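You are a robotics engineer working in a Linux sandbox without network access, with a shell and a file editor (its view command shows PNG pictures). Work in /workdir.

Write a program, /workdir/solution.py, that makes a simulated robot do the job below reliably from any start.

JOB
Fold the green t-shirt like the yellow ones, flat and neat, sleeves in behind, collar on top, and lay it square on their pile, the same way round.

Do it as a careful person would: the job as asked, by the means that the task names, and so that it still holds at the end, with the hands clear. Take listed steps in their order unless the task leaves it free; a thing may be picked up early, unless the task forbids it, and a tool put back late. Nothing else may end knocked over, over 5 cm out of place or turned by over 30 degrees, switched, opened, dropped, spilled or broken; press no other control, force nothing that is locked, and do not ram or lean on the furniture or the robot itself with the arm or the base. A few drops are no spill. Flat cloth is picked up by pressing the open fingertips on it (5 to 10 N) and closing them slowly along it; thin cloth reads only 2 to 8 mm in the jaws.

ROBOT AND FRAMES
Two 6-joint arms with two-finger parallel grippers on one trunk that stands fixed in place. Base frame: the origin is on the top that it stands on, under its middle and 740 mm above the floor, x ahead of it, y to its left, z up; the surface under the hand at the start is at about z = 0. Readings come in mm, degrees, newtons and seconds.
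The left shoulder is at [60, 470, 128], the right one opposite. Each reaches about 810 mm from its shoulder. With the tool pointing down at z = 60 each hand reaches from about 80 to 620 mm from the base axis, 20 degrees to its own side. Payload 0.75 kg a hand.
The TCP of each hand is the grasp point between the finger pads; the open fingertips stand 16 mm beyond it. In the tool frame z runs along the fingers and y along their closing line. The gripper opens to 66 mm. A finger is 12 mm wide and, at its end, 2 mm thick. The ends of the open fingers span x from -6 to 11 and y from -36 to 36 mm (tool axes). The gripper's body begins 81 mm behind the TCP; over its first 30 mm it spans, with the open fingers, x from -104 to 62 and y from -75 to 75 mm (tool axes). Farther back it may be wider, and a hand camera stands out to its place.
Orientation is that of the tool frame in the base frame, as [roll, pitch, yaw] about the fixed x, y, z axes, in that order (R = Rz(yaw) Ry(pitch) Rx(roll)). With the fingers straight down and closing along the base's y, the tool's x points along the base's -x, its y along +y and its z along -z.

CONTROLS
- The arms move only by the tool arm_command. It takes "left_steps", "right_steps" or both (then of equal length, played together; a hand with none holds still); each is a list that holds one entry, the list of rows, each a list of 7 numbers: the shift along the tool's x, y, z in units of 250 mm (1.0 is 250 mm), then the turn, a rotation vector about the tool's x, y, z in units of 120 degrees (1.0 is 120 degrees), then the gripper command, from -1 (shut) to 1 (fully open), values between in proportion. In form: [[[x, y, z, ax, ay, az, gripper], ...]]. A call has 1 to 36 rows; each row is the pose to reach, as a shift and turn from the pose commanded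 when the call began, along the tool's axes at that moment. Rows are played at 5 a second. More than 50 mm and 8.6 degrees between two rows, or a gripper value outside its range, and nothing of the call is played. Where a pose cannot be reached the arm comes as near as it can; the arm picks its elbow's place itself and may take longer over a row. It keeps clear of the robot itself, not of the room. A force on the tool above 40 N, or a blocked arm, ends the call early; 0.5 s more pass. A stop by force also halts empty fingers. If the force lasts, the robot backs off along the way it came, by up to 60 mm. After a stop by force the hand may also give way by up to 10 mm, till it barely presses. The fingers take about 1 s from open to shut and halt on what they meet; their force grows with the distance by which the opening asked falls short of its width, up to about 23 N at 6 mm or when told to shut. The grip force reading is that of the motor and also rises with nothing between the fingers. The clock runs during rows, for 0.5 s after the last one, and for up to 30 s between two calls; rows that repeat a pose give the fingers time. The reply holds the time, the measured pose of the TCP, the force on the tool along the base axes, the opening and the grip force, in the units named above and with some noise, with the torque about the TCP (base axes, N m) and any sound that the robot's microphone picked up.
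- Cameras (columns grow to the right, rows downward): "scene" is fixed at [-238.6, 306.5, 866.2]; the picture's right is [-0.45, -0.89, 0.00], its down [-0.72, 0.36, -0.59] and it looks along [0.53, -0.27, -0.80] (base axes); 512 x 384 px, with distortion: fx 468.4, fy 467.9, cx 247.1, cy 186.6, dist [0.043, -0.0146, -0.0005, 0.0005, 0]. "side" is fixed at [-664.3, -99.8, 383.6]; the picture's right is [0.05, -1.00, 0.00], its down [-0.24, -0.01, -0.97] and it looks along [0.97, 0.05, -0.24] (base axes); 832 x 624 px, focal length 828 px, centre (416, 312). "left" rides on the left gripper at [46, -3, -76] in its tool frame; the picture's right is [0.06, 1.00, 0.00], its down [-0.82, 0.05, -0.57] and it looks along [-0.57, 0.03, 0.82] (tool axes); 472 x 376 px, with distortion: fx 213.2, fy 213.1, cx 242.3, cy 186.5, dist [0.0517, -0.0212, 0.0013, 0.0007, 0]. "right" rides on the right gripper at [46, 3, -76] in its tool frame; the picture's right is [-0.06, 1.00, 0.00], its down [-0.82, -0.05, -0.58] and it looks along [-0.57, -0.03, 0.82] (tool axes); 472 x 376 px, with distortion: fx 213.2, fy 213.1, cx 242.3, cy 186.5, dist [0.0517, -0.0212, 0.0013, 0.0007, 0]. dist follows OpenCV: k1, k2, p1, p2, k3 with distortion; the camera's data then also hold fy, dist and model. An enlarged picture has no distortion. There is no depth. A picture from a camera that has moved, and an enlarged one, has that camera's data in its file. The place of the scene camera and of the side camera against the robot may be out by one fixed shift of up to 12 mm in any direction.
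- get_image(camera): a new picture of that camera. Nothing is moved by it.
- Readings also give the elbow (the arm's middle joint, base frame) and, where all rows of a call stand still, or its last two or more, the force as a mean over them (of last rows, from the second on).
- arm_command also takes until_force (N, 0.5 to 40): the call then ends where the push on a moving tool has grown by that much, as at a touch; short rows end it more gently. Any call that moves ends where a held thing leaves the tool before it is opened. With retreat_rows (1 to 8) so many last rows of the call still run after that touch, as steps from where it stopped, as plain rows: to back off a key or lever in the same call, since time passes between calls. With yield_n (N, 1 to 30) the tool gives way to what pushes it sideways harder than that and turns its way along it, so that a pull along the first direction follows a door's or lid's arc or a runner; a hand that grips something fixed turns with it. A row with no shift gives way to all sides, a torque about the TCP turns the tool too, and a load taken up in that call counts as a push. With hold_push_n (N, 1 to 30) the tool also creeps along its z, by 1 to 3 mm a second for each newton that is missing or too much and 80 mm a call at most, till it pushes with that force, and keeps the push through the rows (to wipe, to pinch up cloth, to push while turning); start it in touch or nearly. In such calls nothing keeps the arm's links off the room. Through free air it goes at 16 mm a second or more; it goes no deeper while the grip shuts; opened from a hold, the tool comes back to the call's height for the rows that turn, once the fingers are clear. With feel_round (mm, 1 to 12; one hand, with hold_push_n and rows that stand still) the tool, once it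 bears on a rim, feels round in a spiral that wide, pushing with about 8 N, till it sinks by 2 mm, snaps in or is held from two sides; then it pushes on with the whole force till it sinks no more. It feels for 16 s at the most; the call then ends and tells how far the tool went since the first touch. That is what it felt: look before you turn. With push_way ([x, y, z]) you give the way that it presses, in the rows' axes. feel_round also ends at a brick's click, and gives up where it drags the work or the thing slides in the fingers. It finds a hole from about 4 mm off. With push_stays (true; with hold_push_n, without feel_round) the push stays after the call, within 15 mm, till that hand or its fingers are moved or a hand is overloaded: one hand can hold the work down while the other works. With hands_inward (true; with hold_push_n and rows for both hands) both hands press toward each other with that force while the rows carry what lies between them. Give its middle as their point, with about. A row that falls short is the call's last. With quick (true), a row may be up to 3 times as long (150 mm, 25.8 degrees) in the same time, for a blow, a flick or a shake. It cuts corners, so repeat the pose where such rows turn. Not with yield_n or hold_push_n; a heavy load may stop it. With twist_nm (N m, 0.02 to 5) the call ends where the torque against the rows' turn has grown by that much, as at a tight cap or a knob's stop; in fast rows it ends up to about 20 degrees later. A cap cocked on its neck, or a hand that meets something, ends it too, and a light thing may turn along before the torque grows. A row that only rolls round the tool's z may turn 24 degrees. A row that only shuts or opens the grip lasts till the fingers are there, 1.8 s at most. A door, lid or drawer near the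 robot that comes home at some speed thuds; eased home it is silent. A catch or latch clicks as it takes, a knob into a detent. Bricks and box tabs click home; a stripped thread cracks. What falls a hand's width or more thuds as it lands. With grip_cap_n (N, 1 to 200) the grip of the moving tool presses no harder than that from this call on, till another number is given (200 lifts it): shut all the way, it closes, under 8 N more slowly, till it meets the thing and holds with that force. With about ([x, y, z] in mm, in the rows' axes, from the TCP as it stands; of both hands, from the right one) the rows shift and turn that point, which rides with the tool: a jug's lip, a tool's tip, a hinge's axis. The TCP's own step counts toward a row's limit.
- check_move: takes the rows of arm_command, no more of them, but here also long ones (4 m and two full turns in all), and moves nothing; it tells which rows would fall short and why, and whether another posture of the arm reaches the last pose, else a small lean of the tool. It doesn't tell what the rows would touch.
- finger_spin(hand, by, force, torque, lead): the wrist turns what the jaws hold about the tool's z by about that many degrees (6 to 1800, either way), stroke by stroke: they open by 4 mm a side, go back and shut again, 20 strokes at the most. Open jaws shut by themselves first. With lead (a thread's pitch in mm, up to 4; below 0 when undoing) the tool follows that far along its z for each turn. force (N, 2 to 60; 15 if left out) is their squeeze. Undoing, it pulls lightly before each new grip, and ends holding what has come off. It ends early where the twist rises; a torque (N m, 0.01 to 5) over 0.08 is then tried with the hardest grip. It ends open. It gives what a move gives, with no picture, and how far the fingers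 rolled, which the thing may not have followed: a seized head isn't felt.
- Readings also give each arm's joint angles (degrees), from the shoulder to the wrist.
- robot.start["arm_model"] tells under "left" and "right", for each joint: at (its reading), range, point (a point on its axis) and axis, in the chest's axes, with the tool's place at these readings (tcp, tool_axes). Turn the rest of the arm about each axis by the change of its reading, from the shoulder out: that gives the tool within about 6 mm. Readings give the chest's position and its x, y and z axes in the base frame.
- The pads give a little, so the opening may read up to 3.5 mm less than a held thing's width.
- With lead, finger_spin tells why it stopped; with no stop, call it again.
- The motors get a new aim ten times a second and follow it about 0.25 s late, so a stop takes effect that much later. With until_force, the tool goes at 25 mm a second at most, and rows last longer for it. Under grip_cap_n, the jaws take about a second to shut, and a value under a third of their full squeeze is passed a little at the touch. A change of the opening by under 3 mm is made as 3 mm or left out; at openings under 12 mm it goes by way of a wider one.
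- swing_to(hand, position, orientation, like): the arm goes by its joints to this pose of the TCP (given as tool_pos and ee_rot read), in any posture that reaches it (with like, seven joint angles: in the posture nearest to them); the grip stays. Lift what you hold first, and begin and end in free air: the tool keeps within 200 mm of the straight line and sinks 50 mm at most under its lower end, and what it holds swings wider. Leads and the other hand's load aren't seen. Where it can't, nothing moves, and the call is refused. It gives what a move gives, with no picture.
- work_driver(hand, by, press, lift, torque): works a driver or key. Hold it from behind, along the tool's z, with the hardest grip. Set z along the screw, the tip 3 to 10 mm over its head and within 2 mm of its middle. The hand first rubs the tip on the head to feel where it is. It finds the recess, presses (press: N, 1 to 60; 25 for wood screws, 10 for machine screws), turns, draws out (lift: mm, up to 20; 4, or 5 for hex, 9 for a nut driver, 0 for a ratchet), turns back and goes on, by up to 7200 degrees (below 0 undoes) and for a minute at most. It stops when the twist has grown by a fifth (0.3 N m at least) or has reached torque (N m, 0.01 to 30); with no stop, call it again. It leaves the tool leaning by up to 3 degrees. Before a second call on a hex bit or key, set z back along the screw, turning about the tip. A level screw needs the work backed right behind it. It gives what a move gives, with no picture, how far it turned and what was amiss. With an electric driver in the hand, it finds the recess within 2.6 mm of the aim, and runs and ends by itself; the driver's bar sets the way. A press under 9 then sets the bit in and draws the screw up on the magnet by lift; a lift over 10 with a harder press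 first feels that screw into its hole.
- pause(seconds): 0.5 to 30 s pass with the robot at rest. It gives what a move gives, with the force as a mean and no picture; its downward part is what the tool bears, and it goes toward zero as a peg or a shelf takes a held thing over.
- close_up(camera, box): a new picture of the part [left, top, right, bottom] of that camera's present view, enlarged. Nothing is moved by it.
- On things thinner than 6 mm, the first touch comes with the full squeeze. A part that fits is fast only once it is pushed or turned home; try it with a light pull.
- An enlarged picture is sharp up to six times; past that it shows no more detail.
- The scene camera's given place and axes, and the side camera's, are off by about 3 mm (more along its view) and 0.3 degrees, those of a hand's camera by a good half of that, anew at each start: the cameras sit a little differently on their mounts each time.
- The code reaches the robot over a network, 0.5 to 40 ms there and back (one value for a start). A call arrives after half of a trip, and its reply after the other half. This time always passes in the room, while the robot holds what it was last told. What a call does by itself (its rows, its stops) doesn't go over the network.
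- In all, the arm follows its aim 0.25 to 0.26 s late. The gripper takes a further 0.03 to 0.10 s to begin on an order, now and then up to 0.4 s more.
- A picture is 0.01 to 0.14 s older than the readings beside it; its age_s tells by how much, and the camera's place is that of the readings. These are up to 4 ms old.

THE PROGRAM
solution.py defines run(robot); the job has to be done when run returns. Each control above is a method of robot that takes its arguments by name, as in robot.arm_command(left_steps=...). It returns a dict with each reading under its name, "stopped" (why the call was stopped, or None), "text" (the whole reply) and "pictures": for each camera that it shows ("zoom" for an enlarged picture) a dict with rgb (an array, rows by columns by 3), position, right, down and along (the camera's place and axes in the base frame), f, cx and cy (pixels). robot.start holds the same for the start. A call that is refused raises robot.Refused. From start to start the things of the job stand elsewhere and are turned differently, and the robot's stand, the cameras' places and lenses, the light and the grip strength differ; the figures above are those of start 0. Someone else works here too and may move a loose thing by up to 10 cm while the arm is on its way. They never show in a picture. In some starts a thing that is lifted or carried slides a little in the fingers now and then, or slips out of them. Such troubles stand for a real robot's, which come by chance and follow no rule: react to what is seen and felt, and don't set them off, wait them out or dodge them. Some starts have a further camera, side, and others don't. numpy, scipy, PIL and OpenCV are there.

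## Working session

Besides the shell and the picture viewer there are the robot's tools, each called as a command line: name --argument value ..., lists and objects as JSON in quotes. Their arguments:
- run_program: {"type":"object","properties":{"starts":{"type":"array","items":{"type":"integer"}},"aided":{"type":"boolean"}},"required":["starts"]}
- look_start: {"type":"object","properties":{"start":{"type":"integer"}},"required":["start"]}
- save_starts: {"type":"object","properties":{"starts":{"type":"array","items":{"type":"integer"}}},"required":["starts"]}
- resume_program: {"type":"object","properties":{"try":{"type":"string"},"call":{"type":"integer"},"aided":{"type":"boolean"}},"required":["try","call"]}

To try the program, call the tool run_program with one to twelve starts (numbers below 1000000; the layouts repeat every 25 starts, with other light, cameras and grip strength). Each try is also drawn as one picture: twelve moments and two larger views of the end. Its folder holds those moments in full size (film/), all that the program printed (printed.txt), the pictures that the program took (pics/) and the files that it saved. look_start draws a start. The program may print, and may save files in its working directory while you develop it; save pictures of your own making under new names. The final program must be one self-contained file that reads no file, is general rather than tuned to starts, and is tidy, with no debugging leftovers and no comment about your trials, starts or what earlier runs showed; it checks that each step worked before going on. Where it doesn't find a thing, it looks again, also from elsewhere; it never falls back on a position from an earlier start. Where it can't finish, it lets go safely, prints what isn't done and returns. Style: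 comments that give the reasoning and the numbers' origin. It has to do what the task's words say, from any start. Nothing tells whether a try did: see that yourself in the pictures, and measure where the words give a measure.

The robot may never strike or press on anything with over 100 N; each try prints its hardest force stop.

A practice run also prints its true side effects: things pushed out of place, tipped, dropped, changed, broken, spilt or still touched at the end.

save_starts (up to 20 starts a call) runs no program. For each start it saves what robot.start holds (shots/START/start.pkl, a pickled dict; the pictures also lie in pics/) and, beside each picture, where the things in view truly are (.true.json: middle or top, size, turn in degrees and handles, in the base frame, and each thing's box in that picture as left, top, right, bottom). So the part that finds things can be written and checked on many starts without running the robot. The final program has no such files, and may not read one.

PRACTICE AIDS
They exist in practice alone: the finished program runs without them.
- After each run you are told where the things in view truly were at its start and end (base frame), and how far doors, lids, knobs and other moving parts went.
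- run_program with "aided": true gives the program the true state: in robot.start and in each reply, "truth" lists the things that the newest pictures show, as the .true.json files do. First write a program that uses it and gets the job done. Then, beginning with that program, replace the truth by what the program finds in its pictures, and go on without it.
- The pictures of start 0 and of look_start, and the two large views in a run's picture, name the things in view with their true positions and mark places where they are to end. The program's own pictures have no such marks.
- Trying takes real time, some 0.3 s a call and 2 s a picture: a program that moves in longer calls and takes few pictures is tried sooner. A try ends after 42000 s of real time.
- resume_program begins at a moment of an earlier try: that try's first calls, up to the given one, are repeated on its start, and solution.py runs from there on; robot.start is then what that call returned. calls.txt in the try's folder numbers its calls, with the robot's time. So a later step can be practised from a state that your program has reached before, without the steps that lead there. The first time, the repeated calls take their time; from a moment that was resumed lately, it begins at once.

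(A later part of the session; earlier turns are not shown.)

```bash
cd /workdir; cat src/d_view.py src/e_see.py src/f_room.py
```

```text
# ------------------------------------------------------------------- cameras
class View:
    """One picture and the place of its camera."""

    def __init__(self, camera, picture, reading):
        self.camera, self.rgb = camera, picture['rgb']
        self.focal = np.array([picture['f'], picture.get('fy') or picture['f']], float)
        self.centre = np.array([picture['cx'], picture['cy']], float)
        self.dist = np.array(np.zeros(5) if picture.get('dist') is None else picture['dist'], float)
        self.given = (np.array(picture['position'], float),
                      np.array([picture[k] for k in ('right', 'down', 'along')], float).T)
        self.pos, self.axes = self.given
        self.clear = np.ones(self.rgb.shape[:2], np.uint8)
        if camera in HANDS:
            self.joints = joint_angles(camera, reading)
            tcp, tool = forward(camera, self.joints)
            self.mount = tool.T @ (self.pos - tcp), tool.T @ self.axes
            self.hide_fingers(reading[camera + '_gripper_width'])

    def hide_fingers(self, opening):
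        """Blank the hand's own fingers: two wedges from the fingertips to the picture's rim."""
        rows, cols = self.clear.shape
        offset, axes = self.mount
        for side in (-1, 1):
            tip = (np.array([0, side * (opening / 2 - 7), 16]) - offset) @ axes
            u, v = tip[:2] / tip[2] * self.focal + self.centre - (0, 26)
            inner = u + side * 0.3 * (rows - v) * (opening > 15)
            wedge = [(u, v), (u + side * cols, v + 10), (u + side * cols, rows), (inner, rows)]
            cv2.fillPoly(self.clear, [np.int32(wedge)], 0)

    def correct(self, error):
        """Place the camera by its error: turn (3), shift (3) and the arm's joint offsets (6)."""
        pos, axes = self.given
        if self.camera in HANDS:
            tcp, tool = forward(self.camera, self.joints + error[6:])
            pos, axes = tcp + tool @ self.mount[0], tool @ self.mount[1]
        self.pos = pos + axes @ error[3:6]
        self.axes = axes @ turned(np.eye(3), error[:3])

    def pixels(self, points):
        """Where points show in the picture; far outside it for those that are not in view."""
        p = ((points - self.pos) @ self.axes).astype(np.float32)
        depth = np.maximum(p[..., 2], 1)
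        x, y = p[..., 0] / depth, p[..., 1] / depth
        r2 = np.minimum(x * x + y * y, 9)
        k1, k2, p1, p2, k3 = self.dist.astype(np.float32)
        gain = 1 + r2 * (k1 + r2 * (k2 + r2 * k3))
        uv = np.stack([x * gain + 2 * p1 * x * y + p2 * (r2 + 2 * x * x),
                       y * gain + 2 * p2 * x * y + p1 * (r2 + 2 * y * y)], -1)
        uv = (uv * self.focal + self.centre).astype(np.float32)
        uv[(p[..., 2] < 1) | (r2 > 2.6)] = -1000    # beyond the corners the lens model folds back
        return uv

    def rays(self, uv):
        """Unit rays through pixels, in the camera's own axes."""
        matrix = np.array([[self.focal[0], 0, self.centre[0]],
                           [0, self.focal[1], self.centre[1]], [0, 0, 1]])
        xy = cv2.undistortPoints(np.float64(uv).reshape(-1, 1, 2), matrix, self.dist).reshape(-1, 2)
        ray = np.c_[xy, np.ones(len(xy))]
        return ray / norm(ray)[:, None]

    def sample(self, points):
        """The colours at a grid of points, and which of these points are in the clear picture."""
        uv = self.pixels(points)
        rgb = cv2.remap(self.rgb, uv, None, cv2.INTER_LINEAR, borderMode=cv2.BORDER_REPLICATE)
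        return rgb.astype(np.float32), cv2.remap(self.clear, uv, None, cv2.INTER_NEAREST) > 0


def plane(xs, ys, zs):
    """A grid of points; one of the three coordinates is a single number."""
    return np.stack(np.meshgrid(xs, ys, zs, indexing='ij'), -1).squeeze().astype(np.float32)


def landmarks(view, grid):
    """SIFT features of a view that is first flattened on a plane, so that all views look alike."""
    rgb, seen = view.sample(grid)
    seen = cv2.erode(np.uint8(seen & (rgb.max(-1) > 40)), np.ones((7, 7), np.uint8))
    # Blue shows wood grain and mortar best; the logarithm evens out the cameras' brightness.
    grey = np.uint8(np.clip(70 * np.log(rgb @ np.float32([.15, .3, .75]) + 10) - 140, 0, 255))
    keys, looks = cv2.SIFT_create(600, contrastThreshold=0.008).detectAndCompute(grey, seen)
    if len(keys) < 3:
        return None
    spots = np.float32([k.pt for k in keys])[:, None]
    points = cv2.remap(grid, spots, None, cv2.INTER_LINEAR)[:, 0]
    return points, view.rays(view.pixels(points)), looks


def matches(views, grid, gate):
    """Pairs of like features at most gate apart on the plane: view, view, ray, ray in each row."""
    marks = [(i, m) for i, m in enumerate(landmarks(v, grid) for v in views) if m]
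    found = [np.zeros((0, 8))]
    for n, (i, (points_i, rays_i, looks_i)) in enumerate(marks):
        for j, (points_j, rays_j, looks_j) in marks[:n]:
            unlike = (looks_i ** 2).sum(1)[:, None] + (looks_j ** 2).sum(1) - 2 * looks_i @ looks_j.T
            apart = (points_i ** 2).sum(1)[:, None] + (points_j ** 2).sum(1) - 2 * points_i @ points_j.T
            unlike[apart > gate ** 2] = 1e6
            best = unlike.argmin(1)
            first, second = np.partition(unlike, 1, axis=1)[:, :2].T
            # Lowe's ratio test (0.7, squared), and each must be the other's best match.
            ok = (first < 0.5 * second) & (first < 220 ** 2)
            ok &= unlike.argmin(0)[best] == np.arange(len(best))
            found.append(np.c_[np.tile((i, j), (ok.sum(), 1)), rays_i[ok], rays_j[best[ok]]])
    return np.vstack(found)


def calibrate(views, wall):
    """Find each camera's error (see View.correct) by making all views agree with each other.

    The hands' cameras are turned by degrees against their readings, which is centimetres on the
    table. A constant offset in each joint explains that, and it tells where the fingers truly are.
    """
    cameras = sorted({v.camera for v in views})
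    # Spreads to be expected: mounts as the robot's data give them, joints as far as they are off.
    hand = [.2] * 3 + [1.5] * 3 + [1.2, .7, .7, 3, 3, 4]
    fixed = [.25] * 3 + [5.] * 3
    spreads = [hand if c in HANDS else fixed for c in cameras]
    cuts, spread = np.cumsum([len(s) for s in spreads]), np.r_[np.concatenate(spreads), 30.]

    def apply(x):
        errors = dict(zip(cameras, np.split(x, cuts)))
        for view in views:
            view.correct(errors[view.camera])
        return errors

    def misfit(x, pairs, on_wall):
        """How far, as an angle in hand-camera pixels, the two rays of each pair miss each other."""
        apply(x)
        pos, axes = np.array([v.pos for v in views]), np.array([v.axes for v in views])
        i, j = pairs[:, :2].astype(int).T
        a = np.einsum('nij,nj->ni', axes[i], pairs[:, 2:5])
        b = np.einsum('nij,nj->ni', axes[j], pairs[:, 5:8])
        base = pos[j] - pos[i]
        skew = (base * np.cross(a, b)).sum(1) / np.sqrt(
            (np.cross(base, a) ** 2 + np.cross(base, b) ** 2).sum(1) + 1)
        # Features on the wall must also meet in its plane; those on the table may be at any height.
        far_a = (wall + x[-1] - pos[i, 0]) / np.maximum(a[:, 0], .05)
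        far_b = (wall + x[-1] - pos[j, 0]) / np.maximum(b[:, 0], .05)
        gap = (a * far_a[:, None] - b * far_b[:, None] - base)[:, 1:]
        gap *= (2 * np.clip(np.minimum(a[:, 0], b[:, 0]), .3, 1) / (far_a + far_b))[:, None]
        return 213 * np.where(on_wall[:, None], gap, np.c_[skew, 0 * skew])

    x = np.zeros(len(spread))
    # A second round on the corrected views needs only a narrow gate, which keeps like bricks apart.
    for gate, scales in ((110, (20, 20, 10, 10, 5, 5, 3, 3, 2, 2)), (25, (3, 2, 1.5, 1.5, 1, 1))):
        apply(x)
        across = np.arange(-800, 800, 2.5)
        behind = matches(views, plane(wall + x[-1], across, np.arange(0, 600, 2.5)), gate)
        below = matches(views, plane(np.arange(-200, wall, 2.5), across, 10), gate + 15)
        pairs = np.vstack([behind, below])
        on_wall = np.arange(len(pairs)) < len(behind)
        for scale in scales:    # Gauss-Newton; false matches lose weight as the scale narrows
            miss = misfit(x, pairs, on_wall)
            slope = np.stack([(misfit(x + step, pairs, on_wall) - miss).ravel() / 1e-3
                              for step in 1e-3 * np.eye(len(x))], 1)
            weight = np.repeat((1 + (norm(miss) / scale) ** 2) ** -2, 2) / max(scale, 1.5) ** 2
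            x -= np.linalg.solve(slope.T @ (slope * weight[:, None]) + np.diag(spread ** -2),
                                 slope.T @ (weight * miss.ravel()) + x / spread ** 2)
    agreeing = int((norm(misfit(x, pairs, on_wall)) < 1).sum())
    return apply(x), agreeing


# -------------------------------------------------------------------- seeing
CELL = 2.5    # mm; about what a hand camera resolves from 450 mm up
MAP_X, MAP_Y = np.arange(-160, 800, CELL), np.arange(-560, 660, CELL)


def cells(points):
    """Row and column of plane points in a map of the table."""
    return (np.asarray(points, float) - (MAP_X[0], MAP_Y[0])) / CELL


def spots(mask):
    """The plane points of the set cells of a map."""
    return np.argwhere(mask) * CELL + (MAP_X[0], MAP_Y[0])


def outline_of(mask):
    return spots(mask & ~ndimage.binary_erosion(mask))


def lookup(table_map, points):
    return ndimage.map_coordinates(table_map, np.moveaxis(cells(points), -1, 0), order=1, mode='nearest')


def filled(polygon):
    mask = np.zeros((len(MAP_X), len(MAP_Y)), np.uint8)
    cv2.fillPoly(mask, [np.int32(np.round(16 * cells(polygon)[:, ::-1]))], 1, shift=4)
    return mask > 0


def signed_distance(mask):
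    """mm to the outline of a mask, below zero inside it."""
    outside, inside = (cv2.distanceTransform(np.uint8(m), cv2.DIST_L2, cv2.DIST_MASK_PRECISE)
                       for m in (~mask, mask))
    return CELL * np.where(mask, .5 - inside, outside - .5)


def largest(mask, thinnest=3, share=1.):
    """The largest patch of a mask and those with at least that share of its area.

    They come without holes and without parts thinner than so many cells.
    """
    mask = cv2.morphologyEx(np.uint8(mask), cv2.MORPH_OPEN, np.ones((thinnest, thinnest), np.uint8))
    outlines = cv2.findContours(mask, cv2.RETR_EXTERNAL, cv2.CHAIN_APPROX_SIMPLE)[0]
    areas = [cv2.contourArea(outline) for outline in outlines]
    kept = [outline for outline, area in zip(outlines, areas) if area >= share * max(areas)]
    return cv2.drawContours(np.zeros_like(mask), kept, -1, 1, -1) > 0


def tone(rgb):
    """Hue (0 red, 1 yellow), less its rise with brightness. It parts table, wall and yellow shirts."""
    return (rgb[..., 1] - rgb[..., 2]) / np.maximum(rgb[..., 0] - rgb[..., 2], 1) - 0.0016 * rgb[..., 0]


def saturation(rgb):
    return 1 - rgb.min(-1) / np.maximum(rgb.max(-1), 1)


def table_look(view):
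    """Tone, saturation and red of the table in a view: cast and exposure differ among pictures."""
    rgb, seen = view.sample(plane(np.arange(-50, 560, 10), np.arange(-400, 400, 10), 0))
    wood = rgb[seen & (saturation(rgb) > .3) & (rgb[..., 0] > np.maximum(rgb[..., 1], 100))]
    if len(wood) < 50:
        return None
    # The tone is taken below the median, since a part of these samples may lie on the yellow shirts.
    return np.percentile(tone(wood), 40), np.median(saturation(wood)), np.median(wood[:, 0])


def greenness(rgb, table=None):
    """+1 on the shirt, -1 off it: nothing else on the table is more green than both red and blue."""
    excess = (rgb[..., 1] - np.maximum(rgb[..., 0], rgb[..., 2] + 3)) / (rgb[..., 1] + 10)
    return np.clip(excess / 0.08, -1, 1)


def yellowness(rgb, table):
    """The yellow shirts' tone lies 0.13 to 0.2 above the table's; dark pixels have no sure tone."""
    score = np.clip((tone(rgb) - table[0] - 0.08) / 0.03, -1, 1)
    vivid = (saturation(rgb) > 0.65 * table[1]) & (rgb[..., 0] > np.maximum(rgb[..., 1], 110))
    return np.where(vivid, score, -1)


def drabness(rgb, table):
    """The basket has under 0.65 of the table's saturation or, in its own shadow, of its brightness."""
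    likeness = np.minimum(saturation(rgb) / table[1], rgb[..., 0] / table[2])
    return np.where(greenness(rgb) < 1, np.clip((.71 - likeness) / .06, -1, 1), -1)


def bareness(rgb, table):
    """The wall's tone lies 0.12 below the table's, and the wall is darker."""
    return np.clip((tone(rgb) + 0.0016 * (rgb[..., 0] - 200) - table[0] + 0.12) / 0.04, -1, 1)


def fuse(views, measure, height):
    """A map of a measure (-1 to 1) on the level plane at that height; 0 where nothing was seen."""
    grid = plane(MAP_X, MAP_Y, height)
    total, weights = np.zeros(grid.shape[:2], np.float32), 1e-5
    for view in views:
        table = table_look(view)
        if table is None and measure is not greenness:
            continue
        rgb, seen = view.sample(grid)
        score = measure(rgb, table)
        # The robot is black or dark grey: it hides the table rather than tells about it.
        bright = rgb.max(-1)
        robot = (bright < 30) | ((bright < 110) & (saturation(rgb) < .3)) | (rgb[..., 2] > rgb[..., 1])
        seen &= ~(robot & (score < .5))
        # Near and steep views count most: they are the sharpest and err least with height.
        ray = grid - np.float32(view.pos)
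        far2 = (ray * ray).sum(-1)
        weight = seen * (view.focal[0] ** 2 * ray[..., 2] ** 4 / far2 ** 3) ** 1.5
        total, weights = total + weight * score, weights + weight
    return np.float32(total / weights)


def far_edge(views):
    """x of the table's far edge, where the wall begins."""
    profile = fuse(views, bareness, 0)[:, abs(MAP_Y + 80) < 260].mean(1)
    return MAP_X[np.cumsum(profile * (MAP_X > 350)).argmax()]


def shading(view, grid):
    """Fine shading without the overall brightness, and where it is in view."""
    rgb, seen = view.sample(grid)
    light = np.log(rgb.sum(-1) + 20)
    return cv2.GaussianBlur(light, (0, 0), 1) - cv2.GaussianBlur(light, (0, 0), 4), seen


class Pile:
    """The top yellow shirt: middle, heading of its collar, length, width and the height of its top."""

    def __init__(self, views, known=None):
        self.top = known.top if known else 40.
        self.find_outline(views)
        if known:
            self.heading = known.heading + wrap(self.heading - known.heading, 180)
            return
        steep = [v for v in views if v.camera in HANDS
                 and norm(v.pos[:2] - self.middle) < 1.2 * (v.pos[2] - self.top)]
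        self.top = max(np.arange(15., 100, 2), key=lambda z: self.agreement(steep, z))
        self.find_outline(views)
        # The collar is the only marked shading on the shirt.
        marks, count = 0, 1e-3
        for texture, seen in (shading(view, self.grid(self.top)) for view in steep):
            seen = ndimage.binary_erosion(seen, iterations=6, border_value=1)
            marks, count = marks + (abs(texture) * seen).sum(1), count + seen.sum(1)
        ends = np.array_split(marks / count, 3) if steep else [np.zeros(1)] * 3
        if ends[0].mean() > ends[2].mean():
            self.heading = wrap(self.heading + 180)

    def find_outline(self, views):
        yellow = fuse(views, yellowness, self.top)
        core = largest(cv2.GaussianBlur(yellow, (0, 0), 1) > 0, 15)
        # The core is free of streaks of light grain; the collar's tips lie within 15 mm of it.
        points = spots(largest((yellow > 0) & (signed_distance(core) < 15)))
        if len(points) * CELL ** 2 < 100 ** 2:
            raise Setback('the yellow pile is not in view')
        _, size, turn = cv2.minAreaRect(np.float32(points))
        self.heading = wrap(turn + 90 * (size[1] > size[0]), 180)
        low, high = np.percentile(placed(points, 0, -self.heading), (.3, 99.7), axis=0)
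        self.middle = placed((low + high) / 2, 0, self.heading)
        self.length, self.width = high - low + CELL

    def grid(self, height):
        """Points on the shirt, 25 mm in from its edges."""
        half = np.array([self.length, self.width]) / 2 - 25
        grid = plane(np.arange(-half[0], half[0], 1.5), np.arange(-half[1], half[1], 1.5), height)
        grid[..., :2] = placed(grid[..., :2], self.middle, self.heading)
        return grid

    def agreement(self, views, height):
        """How well the views' shading coincides at that height; it is best at the true top."""
        layers = [np.clip(texture, -.05, .05) * seen
                  for texture, seen in (shading(v, self.grid(height)) for v in views)]
        return (sum(layers) ** 2 - sum(layer ** 2 for layer in layers)).sum() if layers else 0

    def outline(self, margin=0.):
        half = np.array([self.length, self.width]) / 2 + margin
        return placed(half * [(1, 1), (-1, 1), (-1, -1), (1, -1)], self.middle, self.heading)


# ------------------------------------------------------------------ the room
# Balls (x, y, z, radius in the tool frame) that hold fingers, rail, camera, bracket and wrist.
BALLS = np.array([(0, 0, -8, 24), (0, 22, -48, 24), (0, -22, -48, 24), (0, 48, -100, 30),
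                  (0, -48, -100, 30), (36, 0, -100, 32), (-40, 0, -100, 32), (-80, 0, -100, 28),
                  (0, 0, -150, 45), (0, 0, -200, 48)], float)
# The robot's mast leans back from a post at the origin. Radii and heights as the cameras show them.
MAST, MAST_SLOPE, POST, POST_TOP, ARM_FOOT, BASKET_RIM = 28., .33, 48., 110., 115., 72.
# How far from its shoulder a hand gets: upright, to pinch, and leaning, to put cloth down.
REACH, LONG_REACH = 610., 700.


def body(hand, q):
    """Middles and radii of the balls round a hand and its forearm at the joint angles q."""
    tcp, axes = forward(hand, q)
    wrist, along = tcp - HAND * axes[:, 2], (rot_z(q[0]) @ rot_y(q[1] + q[2]))[:, 2]
    forearm = wrist - np.outer((60, 120, 180, 240), along)
    return np.vstack([tcp + BALLS[:, :3] @ axes.T, forearm]), np.r_[BALLS[:, 3], [42] * 4]


def gap_between(one, other):
    return (norm(one[0][:, None] - other[0]) - one[1][:, None] - other[1]).min()


class Room:
    """What the shirt and the hands must keep clear of: wall, basket, pile and the robot's feet."""

    def __init__(self, views):
        self.far, self.pile = far_edge(views), Pile(views)
        self.to_basket = np.full((len(MAP_X), len(MAP_Y)), 1000.)
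        self.update(views)

    def update(self, views):
        """Find the basket in these views, and map the free part of the table anew."""
        # At the rim's height, the foot of the wall shows up to 40 mm before the table's edge.
        ahead = ((MAP_X > 200) & (MAP_X < self.far - 45))[:, None] & (abs(MAP_Y) < 530)
        basket = largest((fuse(views, drabness, BASKET_RIM) > 0) & ahead, 35)
        if basket.any():
            self.to_basket = signed_distance(basket)
        table = plane(MAP_X, MAP_Y, 0)[..., :2]
        self.to_pile = signed_distance(filled(self.pile.outline(4)))
        # Behind the robot's post the table may end.
        self.free = np.min([self.to_basket, self.to_pile, self.far - table[..., 0], table[..., 0] + POST,
                            norm(table) - POST] + [norm(table - SHOULDER[h][:2]) - ARM_FOOT for h in HANDS], 0)

    def ground(self, xy):
        """Height of what the cloth lies on at this point."""
        return self.pile.top if lookup(self.to_pile, [xy])[0] < 0 else 0.

    def clearance(self, balls):
        """How far a body keeps off wall, basket and mast, and all but its fingers off pile and table."""
        middles, radii = balls
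        xy, z = middles[:, :2], middles[:, 2]
        mast = np.hypot(xy[:, 0] + MAST_SLOPE * np.maximum(z - POST_TOP, 0), xy[:, 1]) - MAST
        solid = np.min([self.far + 12 - xy[:, 0], np.maximum(lookup(self.to_basket, xy), z - BASKET_RIM),
                        np.maximum(norm(xy) - POST, z - POST_TOP), mast], 0)
        below = np.minimum(np.maximum(lookup(self.to_pile, xy), z - self.pile.top), z)
        return min((solid - radii).min(), (below - radii)[3:].min())

    def access(self, hand, xy, reach=REACH):
        """By how many mm points on the table lie within the part where this hand can work."""
        out = norm(xy - SHOULDER[hand][:2])
        return np.min([reach - out, out - ARM_FOOT - 40, self.far - 50 - xy[..., 0], norm(xy) - POST - 25,
                       lookup(self.to_basket, xy) - 50], 0)

    def place(self, outline, visits, headings, curtain=()):
        """Origin and heading that give an outline the most room, with its visits in reach.

        A visit is a hand, a point in the outline's frame and that hand's reach there. Where the cloth
        hangs down before it is laid (the line curtain), it must be ahead of the mast.
        """
        rim = along(np.vstack([outline, outline[:1]]), 30)
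        cover = np.vstack([rim] + [rim.mean(0) + part * (rim[::2] - rim.mean(0)) for part in (.25, .6)])
        origins = plane(np.arange(90, self.far, 7.5), np.arange(-400, 400, 7.5), 0)[..., :2].reshape(-1, 2)
        options = []
        for turn in headings:
            margins = [lookup(self.free, origins[:, None] + placed(cover, 0, turn)).min(1)]
            # Cloth may brush a thing but a hand must get there: its margins count double.
            margins += [2 * self.access(hand, origins + placed(point, 0, turn), reach)
                        for hand, point, reach in visits]
            if len(curtain):
                hanging = origins[:, None] + placed(along(curtain, 30), 0, turn)
                margins.append(np.maximum(hanging[..., 0], abs(hanging[..., 1])).min(1) - POST)
            score = -special.logsumexp(-np.array(margins) / 10, axis=0)    # a soft minimum
            options.append((score.max(), turn, score.argmax()))
        _, turn, best = max(options)
        return Lie(origins[best].astype(float), turn)
```

```bash
cd /workdir; cat src/g_skills.py src/h_shirt.py
```

```text
# -------------------------------------------------------------------- skills
# Fingertips (x, y, z), yaw and lean of the right hand; the left one mirrors it. The tour shows
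# wall and table from varied wrist angles, for the calibration. From the first lookout a hand sees
# the table under it and, between its fingers, the middle; from the second it sees the middle whole.
TOUR = [(380, -170, 190, 45, 0), (330, -130, 160, 75, 20), (190, -210, 280, 140, 0),
        (190, -220, 290, 65, 0), (350, -300, 290, -5, 0), (340, -230, 300, 40, 0)]
LOOKOUTS = [(380, -300, 330, 90, 0), (380, -240, 350, 90, 22)]
# The leans to choose from for a hand that holds cloth; x is away from its shoulder.
LEANS = np.array([(0, 0)] + [size * unit(way) for size in range(15, 110, 15)
                             for way in range(0, 360, 30) if size <= 60 or unit(way)[0] > .4])
CLOTH = 4.       # thickness of the shirt lying flat, back and front together
PRESS = 6.       # the arm gives about 1.5 N a mm, so aiming this far under the cloth presses with 9 N
JAWS = 30.       # opening for a pinch: it takes in a corner and little else
ROOMY = 25.      # a gap that leaves room for the arms' lag and for the cameras' error


def mirrored(hand, x, y, z, yaw, lean):
    return Pose((x, -y * SIDE[hand], z), -yaw * SIDE[hand], lean * unit(-yaw * SIDE[hand]))


def green_mask(views, height=CLOTH):
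    """The map of the shirt. A hand that hides a part of it may cut it into patches."""
    mask = largest(fuse(views, greenness, height) > 0, share=.1)
    if mask.sum() * CELL ** 2 < 50 ** 2:
        raise Setback('the green shirt is not in view')
    return mask


def crowding(gap):
    """The cost of a gap: nothing where it is roomy, steeply more as it closes."""
    return (np.maximum(ROOMY - gap, 0) / 8) ** 2 + 10 * np.maximum(3 - gap, 0)


class Skills:
    """Looking, pinching, carrying and letting go."""

    def __init__(self, robot):
        self.robot, self.arms, self.errors = robot, Arms(robot), {}
        self.room, self.views = None, []

    def pictures(self, *cameras):
        views = []
        for camera in cameras:
            picture = self.robot.get_image(camera=camera)['pictures'][camera]
            views.append(View(camera, picture, self.arms.reading))
            if camera in self.errors:
                views[-1].correct(self.errors[camera])
        return views

    def go(self, poses):
        """Take empty hands to poses: straight, or by a detour, or one after the other.

        The still row at the end lets the arms settle, for a picture is older than its readings.
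        """
        now = {h: self.arms.pose[h] for h in poses}
        up = {h: p.moved(z=max(120 - p.tip[2], 0)) for h, p in now.items()}
        ahead = {h: p.but(tip=np.maximum(p.tip, (240, -np.inf, 200))) for h, p in now.items()}
        back = {h: p.moved(-110 * unit(azimuth(h, p.tip))) for h, p in up.items()}
        routes = [[up, poses], [up, ahead, poses], [back, poses]]
        routes += [[{h: via[h]} for h in order for via in (detour, poses)]
                   for detour in (up, ahead, back) for order in itertools.permutations(poses)]
        for route in routes:
            with contextlib.suppress(Blocked):
                return self.arms.move(*route, poses)
        raise Blocked('a hand finds no free way')

    def view_from(self, poses):
        self.go(poses)
        return self.pictures(*poses)

    def get_bearings(self):
        """Calibrate the hands and their cameras, and find wall, basket and pile."""
        views = []
        for stop in TOUR + LOOKOUTS:
            views += self.view_from({h: mirrored(h, *stop) for h in HANDS})
        views += self.pictures('scene')
        # The wall stands about a finger's width behind the table's edge.
        errors, agreeing = calibrate(views, far_edge(views) + 15)
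        if agreeing < 100:
            raise Setback('the cameras do not agree with each other')
        self.errors = errors
        self.arms.offsets = {h: errors[h][6:] for h in HANDS}
        self.room = self.arms.room = Room(views)
        self.views = views

    def free_hands(self):
        return [h for h in HANDS if self.arms.pose[h].opening > 0]

    def rest(self, *hands):
        home = {h: mirrored(h, *LOOKOUTS[0]) for h in hands}
        self.go({h: p for h, p in home.items() if norm(p.tip - self.arms.pose[h].tip) > 1})

    def survey(self):
        """Look at the table with the free hands."""
        hands = self.free_hands()
        self.rest(*hands)
        self.views = self.pictures('scene', *hands)
        self.views += self.view_from({h: mirrored(h, *LOOKOUTS[1]) for h in hands})

    def look_at(self, hand, xy, distance=330.):
        """A picture that has this point amid its clear band, as steep as the arm can make it."""
        yaw = azimuth(hand, xy)
        for lean in range(0, 60, 5):
            # The camera is 92 mm behind the fingertips and 46 mm beside them; the band
            # above the fingers has its middle 10 degrees ahead of the tool's axis.
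            camera = at(xy, 0) - distance * tool_axes(yaw, (lean + 10) * unit(yaw))[:, 2]
            pose = Pose(camera + tool_axes(yaw, lean * unit(yaw)) @ (-46, 0, 92), yaw, lean * unit(yaw))
            if self.arms.joints_for(hand, pose, 0) is not None:
                with contextlib.suppress(Blocked):
                    return self.view_from({hand: pose})
        return []

    def postures(self, hand, tip, yaw, opening):
        """Poses in which to pinch at tip, as (cost, pose, body), best first.

        The jaws should close across yaw. Leaning about their closing line keeps both tips on the
        cloth and adds reach; turning off yaw does too, and both make room for the other hand.
        """
        found, straight = [], azimuth(hand, tip)
        for turn, lean in itertools.product(range(-180, 180, 15), range(-30, 60, 10)):
            off, twist = wrap(turn, 180), wrap(yaw + turn - straight)
            if abs(twist) > 150 or abs(off) > 60:
                continue
            pose = Pose(tip, straight + twist, lean * unit(straight + twist), opening)
            joints = [self.arms.joints_for(hand, pose.moved(z=z), 0) for z in (20, -10)]
            if all(q is not None for q in joints):
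                balls = body(hand, joints[1] + self.arms.offsets[hand])
                cost = (off / 20) ** 2 + (lean / 25) ** 2 + (twist / 100) ** 2
                found.append((cost + crowding(self.room.clearance(balls) + 10), pose, balls))
        if not found:
            raise Blocked(f'the {hand} hand cannot reach {np.round(tip)}')
        return sorted(found, key=lambda option: option[0])[:30]

    def aim(self, finders, jaws, height):
        """The best poses for the finders' points that keep the two hands clear of each other."""
        mask = green_mask(self.views, height)
        found = {h: find(mask) for h, find in finders.items()}
        options = [self.postures(h, at(found[h][0], self.room.ground(found[h][0])), found[h][1], jaws)
                   if h in found else [(0, None, self.arms.body(h))] for h in HANDS]
        pair = min(itertools.product(*options),
                   key=lambda p: p[0][0] + p[1][0] + crowding(gap_between(p[0][2], p[1][2])))
        return {h: option[1] for h, option in zip(HANDS, pair) if h in found}

    def pinch(self, finders, jaws=JAWS, height=CLOTH):
        """Pinch the cloth. A finder (one for each hand) gives a point and a yaw from the shirt's map."""
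        for harder in (0, 2, 4):
            # A last look from close by sharpens the aim, and shows if the shirt was moved meanwhile.
            planned = self.aim(finders, jaws, height)
            self.views += self.view_from({h: p.moved(-1.8 * p.lean, 130, opening=OPEN)
                                          for h, p in planned.items()})
            self.nip(self.aim(finders, jaws, height), PRESS + harder)
            finders = {h: find for h, find in finders.items() if not self.arms.holds(h)}
            if not finders:
                return
            self.release(*finders)
            self.survey()
        raise Setback('the cloth could not be pinched')

    def nip(self, poses, press):
        """Press the open fingertips on the cloth, shut them along it and lift it a little."""
        arms = self.arms
        arms.move({h: p.moved(z=55) for h, p in poses.items()},
                  {'step': 20, **{h: p.moved(z=16) for h, p in poses.items()}})
        # Friction holds each hand some millimetres off its aim, and will do so again on the way down.
        poses = {h: p.moved(np.clip(p.tip - arms.tip(h), -8, 8)[:2], -2) for h, p in poses.items()}
        arms.move({'step': 9, **poses})
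        poses = {h: p.but(tip=at(p.tip, arms.tip(h)[2] - press)) for h, p in poses.items()}
        shut = {h: p.but(opening=0) for h, p in poses.items()}
        lifted = {'step': 15, **{h: p.moved(z=40) for h, p in shut.items()}}
        try:
            arms.move(poses, shut, shut, lifted)
        except Setback as stop:
            # A pleat that gives way between the closing jaws is taken for a thing that has been lost.
            if 'left the tool' not in str(stop):
                raise
            arms.move(shut, lifted)

    def leanings(self, hand, pose):
        """The leans with which a hand reaches a pose: the poses, their costs and their bodies."""
        found = []
        for lean in placed(LEANS, 0, azimuth(hand, pose.tip)):
            q = self.arms.joints_for(hand, pose.but(lean=lean), 0)
            if q is not None:
                balls = body(hand, q + self.arms.offsets[hand])
                cost = (norm(lean) / 35) ** 2 + (q[3] / 70) ** 2 + crowding(self.room.clearance(balls))
                found.append((pose.but(lean=lean), cost, balls))
        if not found:
            raise Blocked(f'the {hand} hand cannot reach {pose.tip.round()}')
        return list(zip(*found))

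    def path_through(self, stations):
        """Poses at most 150 mm apart through the stations. The jaws turn as the cloth does."""
        def facing(tips):
            return heading(tips[L] - tips[R]) if len(tips) == 2 else azimuth(*next(iter(tips.items())))

        path = [{h: self.arms.pose[h] for h in stations[0]}]
        for station in stations:
            start = {h: p.tip for h, p in path[-1].items()}
            count = 1 + int(max(norm(station[h] - start[h]) for h in start) / 150)
            for part in np.arange(1, count + 1) / count:
                tips = {h: start[h] + part * (station[h] - start[h]) for h in start}
                turn = wrap(facing(tips) - facing({h: p.tip for h, p in path[-1].items()}))
                # The wrist rolls 175 degrees either way; leaning may use up the last 35 of them.
                path.append({h: p.but(tip=tips[h], yaw=np.clip(p.yaw + turn, azimuth(h, tips[h]) - 140,
                                                               azimuth(h, tips[h]) + 140))
                             for h, p in path[-1].items()})
        return path[1:]

    def guide(self, *stations, step=40.):
        """Take the held cloth through stations (hand -> fingertips), and check that it is still held.

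        Each hand in turn gets the cheapest smooth run of leans that keeps it clear of the other.
        """
        hands, path = list(stations[0]), self.path_through(stations)
        options = {h: [self.leanings(h, poses[h]) for poses in path] for h in hands}
        bodies = {h: [None if h in hands else self.arms.body(h)] * len(path) for h in HANDS}
        for hand in hands + hands[:-1]:
            total, leans, came_from = np.zeros(1), [self.arms.pose[hand].lean], []
            for (poses, costs, balls), other in zip(options[hand], bodies[OTHER[hand]]):
                before, leans = leans, np.array([p.lean for p in poses])
                steps = total + (norm(leans[:, None] - before) / 22) ** 2
                came_from.append(steps.argmin(1))
                total = steps.min(1) + costs + [crowding(gap_between(b, other)) if other else 0 for b in balls]
            best = total.argmin()
            for n in reversed(range(len(path))):
                path[n][hand], _, bodies[hand][n] = (column[best] for column in options[hand][n])
                best = came_from[n][best]
        self.arms.move(*path, step=step)
        for hand in hands:
            if not self.arms.holds(hand):
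                raise Setback(f'the {hand} hand has lost the cloth')

    def carry(self, aims):
        """Take both hands up to the aims, rising first so that the cloth is not dragged over things.

        They turn about their middle, which keeps the cloth spread between them.
        """
        now, stations = {h: self.arms.pose[h].tip for h in HANDS}, []
        middles = np.array([(tips[L] + tips[R])[:2] / 2 for tips in (now, aims)])
        spans = np.array([(tips[L] - tips[R])[:2] for tips in (now, aims)])
        turn = wrap(heading(spans[1]) - heading(spans[0]))
        for part, rise in ((.1, .35), (.35, .75), (.7, .95), (1, 1)):
            middle = middles[0] + part * (middles[1] - middles[0])
            half = unit(heading(spans[0]) + part * turn) * np.interp(part, (0, 1), norm(spans)) / 2
            stations.append({h: at(middle + SIDE[h] * half, now[h][2] + rise * (aims[h] - now[h])[2])
                             for h in HANDS})
        self.guide(*stations, step=45)

    def release(self, *hands):
        """Make up for the way that friction has cost, open, and rise slowly so that the cloth drops off."""
        arms = self.arms
        there = {h: arms.pose[h].moved(np.clip(arms.pose[h].tip - arms.tip(h), -8, 8)[:2]) for h in hands}
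        opened = {h: p.but(opening=max(JAWS, p.opening)) for h, p in there.items()}
        arms.move(there, opened, {'step': 20, **{h: p.moved(-.5 * p.lean, 40) for h, p in opened.items()}})


# ----------------------------------------------------------------- the shirt
# Its own frame: a runs from the hem to the collar, b to the left of that. The left half of its
# outline was measured on the shirt lying flat.
HEM, ARMPIT, CUFF, SLEEVE = np.array([(0., 156.), (250., 156.), (238., 197.), (312., 247.)])
SEAM, COLLAR_TIP, NAPE = np.array([(380., 152.), (423., 52.), (411., 20.)])
MIRROR = np.array([1, -1])
INSET = 14.    # an edge or corner is pinched this far in
# Stretches of the outline by which the shirt is recognised. Each has the cloth on its right.
HEM_RIM = np.array([(120, -HEM[1]), HEM * MIRROR, HEM, (120, HEM[1])])
NECK_RIM = np.array([(400, 105), COLLAR_TIP, NAPE, NAPE * MIRROR, COLLAR_TIP * MIRROR, (400, -105)])
SLEEVE_RIM = np.vstack([CUFF, SLEEVE, SEAM, NECK_RIM[1:-1]])
FITS = 4.8    # mm; a rim that is there is missed by less on average, the best other place by more


def other_side(rim):
    return rim[::-1] * MIRROR


def below_shoulder(b):
    """The point to pinch on the shoulder line, so far from the shirt's middle."""
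    return np.array([np.interp(b, (COLLAR_TIP[1], SEAM[1]), (COLLAR_TIP[0], SEAM[0])) - INSET - 1, b])


def probes(rim):
    """Points 5 mm outside and inside of a rim, and their signed distances from the cloth's edge."""
    points = along(rim)
    ahead = np.diff(np.vstack([points, rim[-1]]), axis=0)
    outward = placed(ahead / norm(ahead)[:, None], 0, 90)
    return np.vstack([points + 5 * outward, points - 5 * outward]), np.repeat((5, -5), len(points))


class Match(Lie):
    """The lie, near a given one, that puts a rim on the mask's outline; miss is its mean miss in mm."""

    def __init__(self, mask, rim, near):
        distance, (points, expected) = signed_distance(mask), probes(rim)
        middle = points.mean(0)

        def misses(x):
            return lookup(distance, placed(points - middle, x[:2], x[2] / 2)) - expected

        x = np.r_[near.world(middle), near.turn * 2]    # a degree moves the rim by about 2 mm
        for scale in (15, 3):
            x = optimize.least_squares(misses, x, loss='cauchy', f_scale=scale, diff_step=1e-3).x
        super().__init__(placed(-middle, x[:2], x[2] / 2), wrap(x[2] / 2))
        self.rim, self.miss = rim, np.minimum(abs(misses(x)), 20).mean()

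    def finder(self, point, yaw=0.):
        """A finder for this point of the shirt's own frame; it keeps the point INSET inside the edge."""
        def find(mask):
            now = Match(mask, self.rim, self)
            if now.miss > FITS + 2:
                raise Setback('the shirt no longer lies as it did')
            line = spots(abs(signed_distance(mask) + INSET) < .6 * CELL)
            return line[norm(line - now.world(point)).argmin()], now.turn + yaw
        return find


def recognise(mask, *rims):
    """The best match of one of these rims anywhere on the mask's outline, or None if none fits."""
    distance, outline, options = signed_distance(mask), outline_of(mask), []
    for rim in rims:
        (points, expected), anchor = probes(rim), rim[len(rim) // 2]
        for turn in range(0, 360, 5):
            found = lookup(distance, outline[:, None] + placed(points[::3] - anchor, 0, turn))
            miss = np.minimum(abs(found - expected[::3]), 20).mean(1)
            options.append((miss.min(), rim, Lie(outline[miss.argmin()] - placed(anchor, 0, turn), turn)))
    _, rim, lie = min(options, key=lambda option: option[0])
    match = Match(mask, rim, lie)
    return match if match.miss < FITS else None


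def corner_toward(direction, near, radius):
    """A finder for the cloth's outermost corner toward a heading, within radius of a point."""
    def find(mask):
        points, outline = spots(mask), outline_of(mask)
        close = outline[norm(outline - near) < radius]
        if len(close) < 8:
            raise Setback('a corner of the shirt is not where it should be')
        reach = close @ unit(direction)
        tip = close[(reach > reach.max() - CELL) & (norm(close - close[reach.argmax()]) < 12)].mean(0)
        outward = heading(tip - points[norm(points - tip) < 30].mean(0))
        return tip - INSET * unit(outward), outward
    return find


def edges(mask, lie, stations):
    """The least and the greatest b of the cloth at each of these values of a."""
    across = np.arange(-300., 300)
    on = lookup(np.float32(mask), lie.world(plane(stations, across, 0)[..., :2].reshape(-1, len(across), 2))) > .5
    return across[on.argmax(1)], across[::-1][on[:, ::-1].argmax(1)]


def neckline(view, lie, height):
    """How much darker it is inside the front's neckline than on its ribbing, or None if that is hidden.

    The front is cut out about 60 mm deep; the back has only a flat band there.
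    """
    steps = []
    for depth in (50, 56, 62, 68):
        b = np.linspace(-.9, .9, 41)
        arc = np.c_[COLLAR_TIP[0] - depth * (1 - abs(b) ** 2.3), COLLAR_TIP[1] * b]
        outward = placed(np.gradient(arc, axis=0), 0, 90)
        outward /= norm(outward)[:, None]
        bands = lie.world(arc + np.arange(-12, 13, 2)[:, None, None] * outward)
        rgb, seen = view.sample(np.dstack([bands, np.full(bands.shape[:2], height)]))
        if (seen & (rgb[..., 1] >= rgb[..., 0])).mean() < .9:
            return None
        light = np.log(rgb[..., 1] + 5).mean(1)
        steps.append(light[-5:].mean() - light[:5].mean())
    return max(steps)
```

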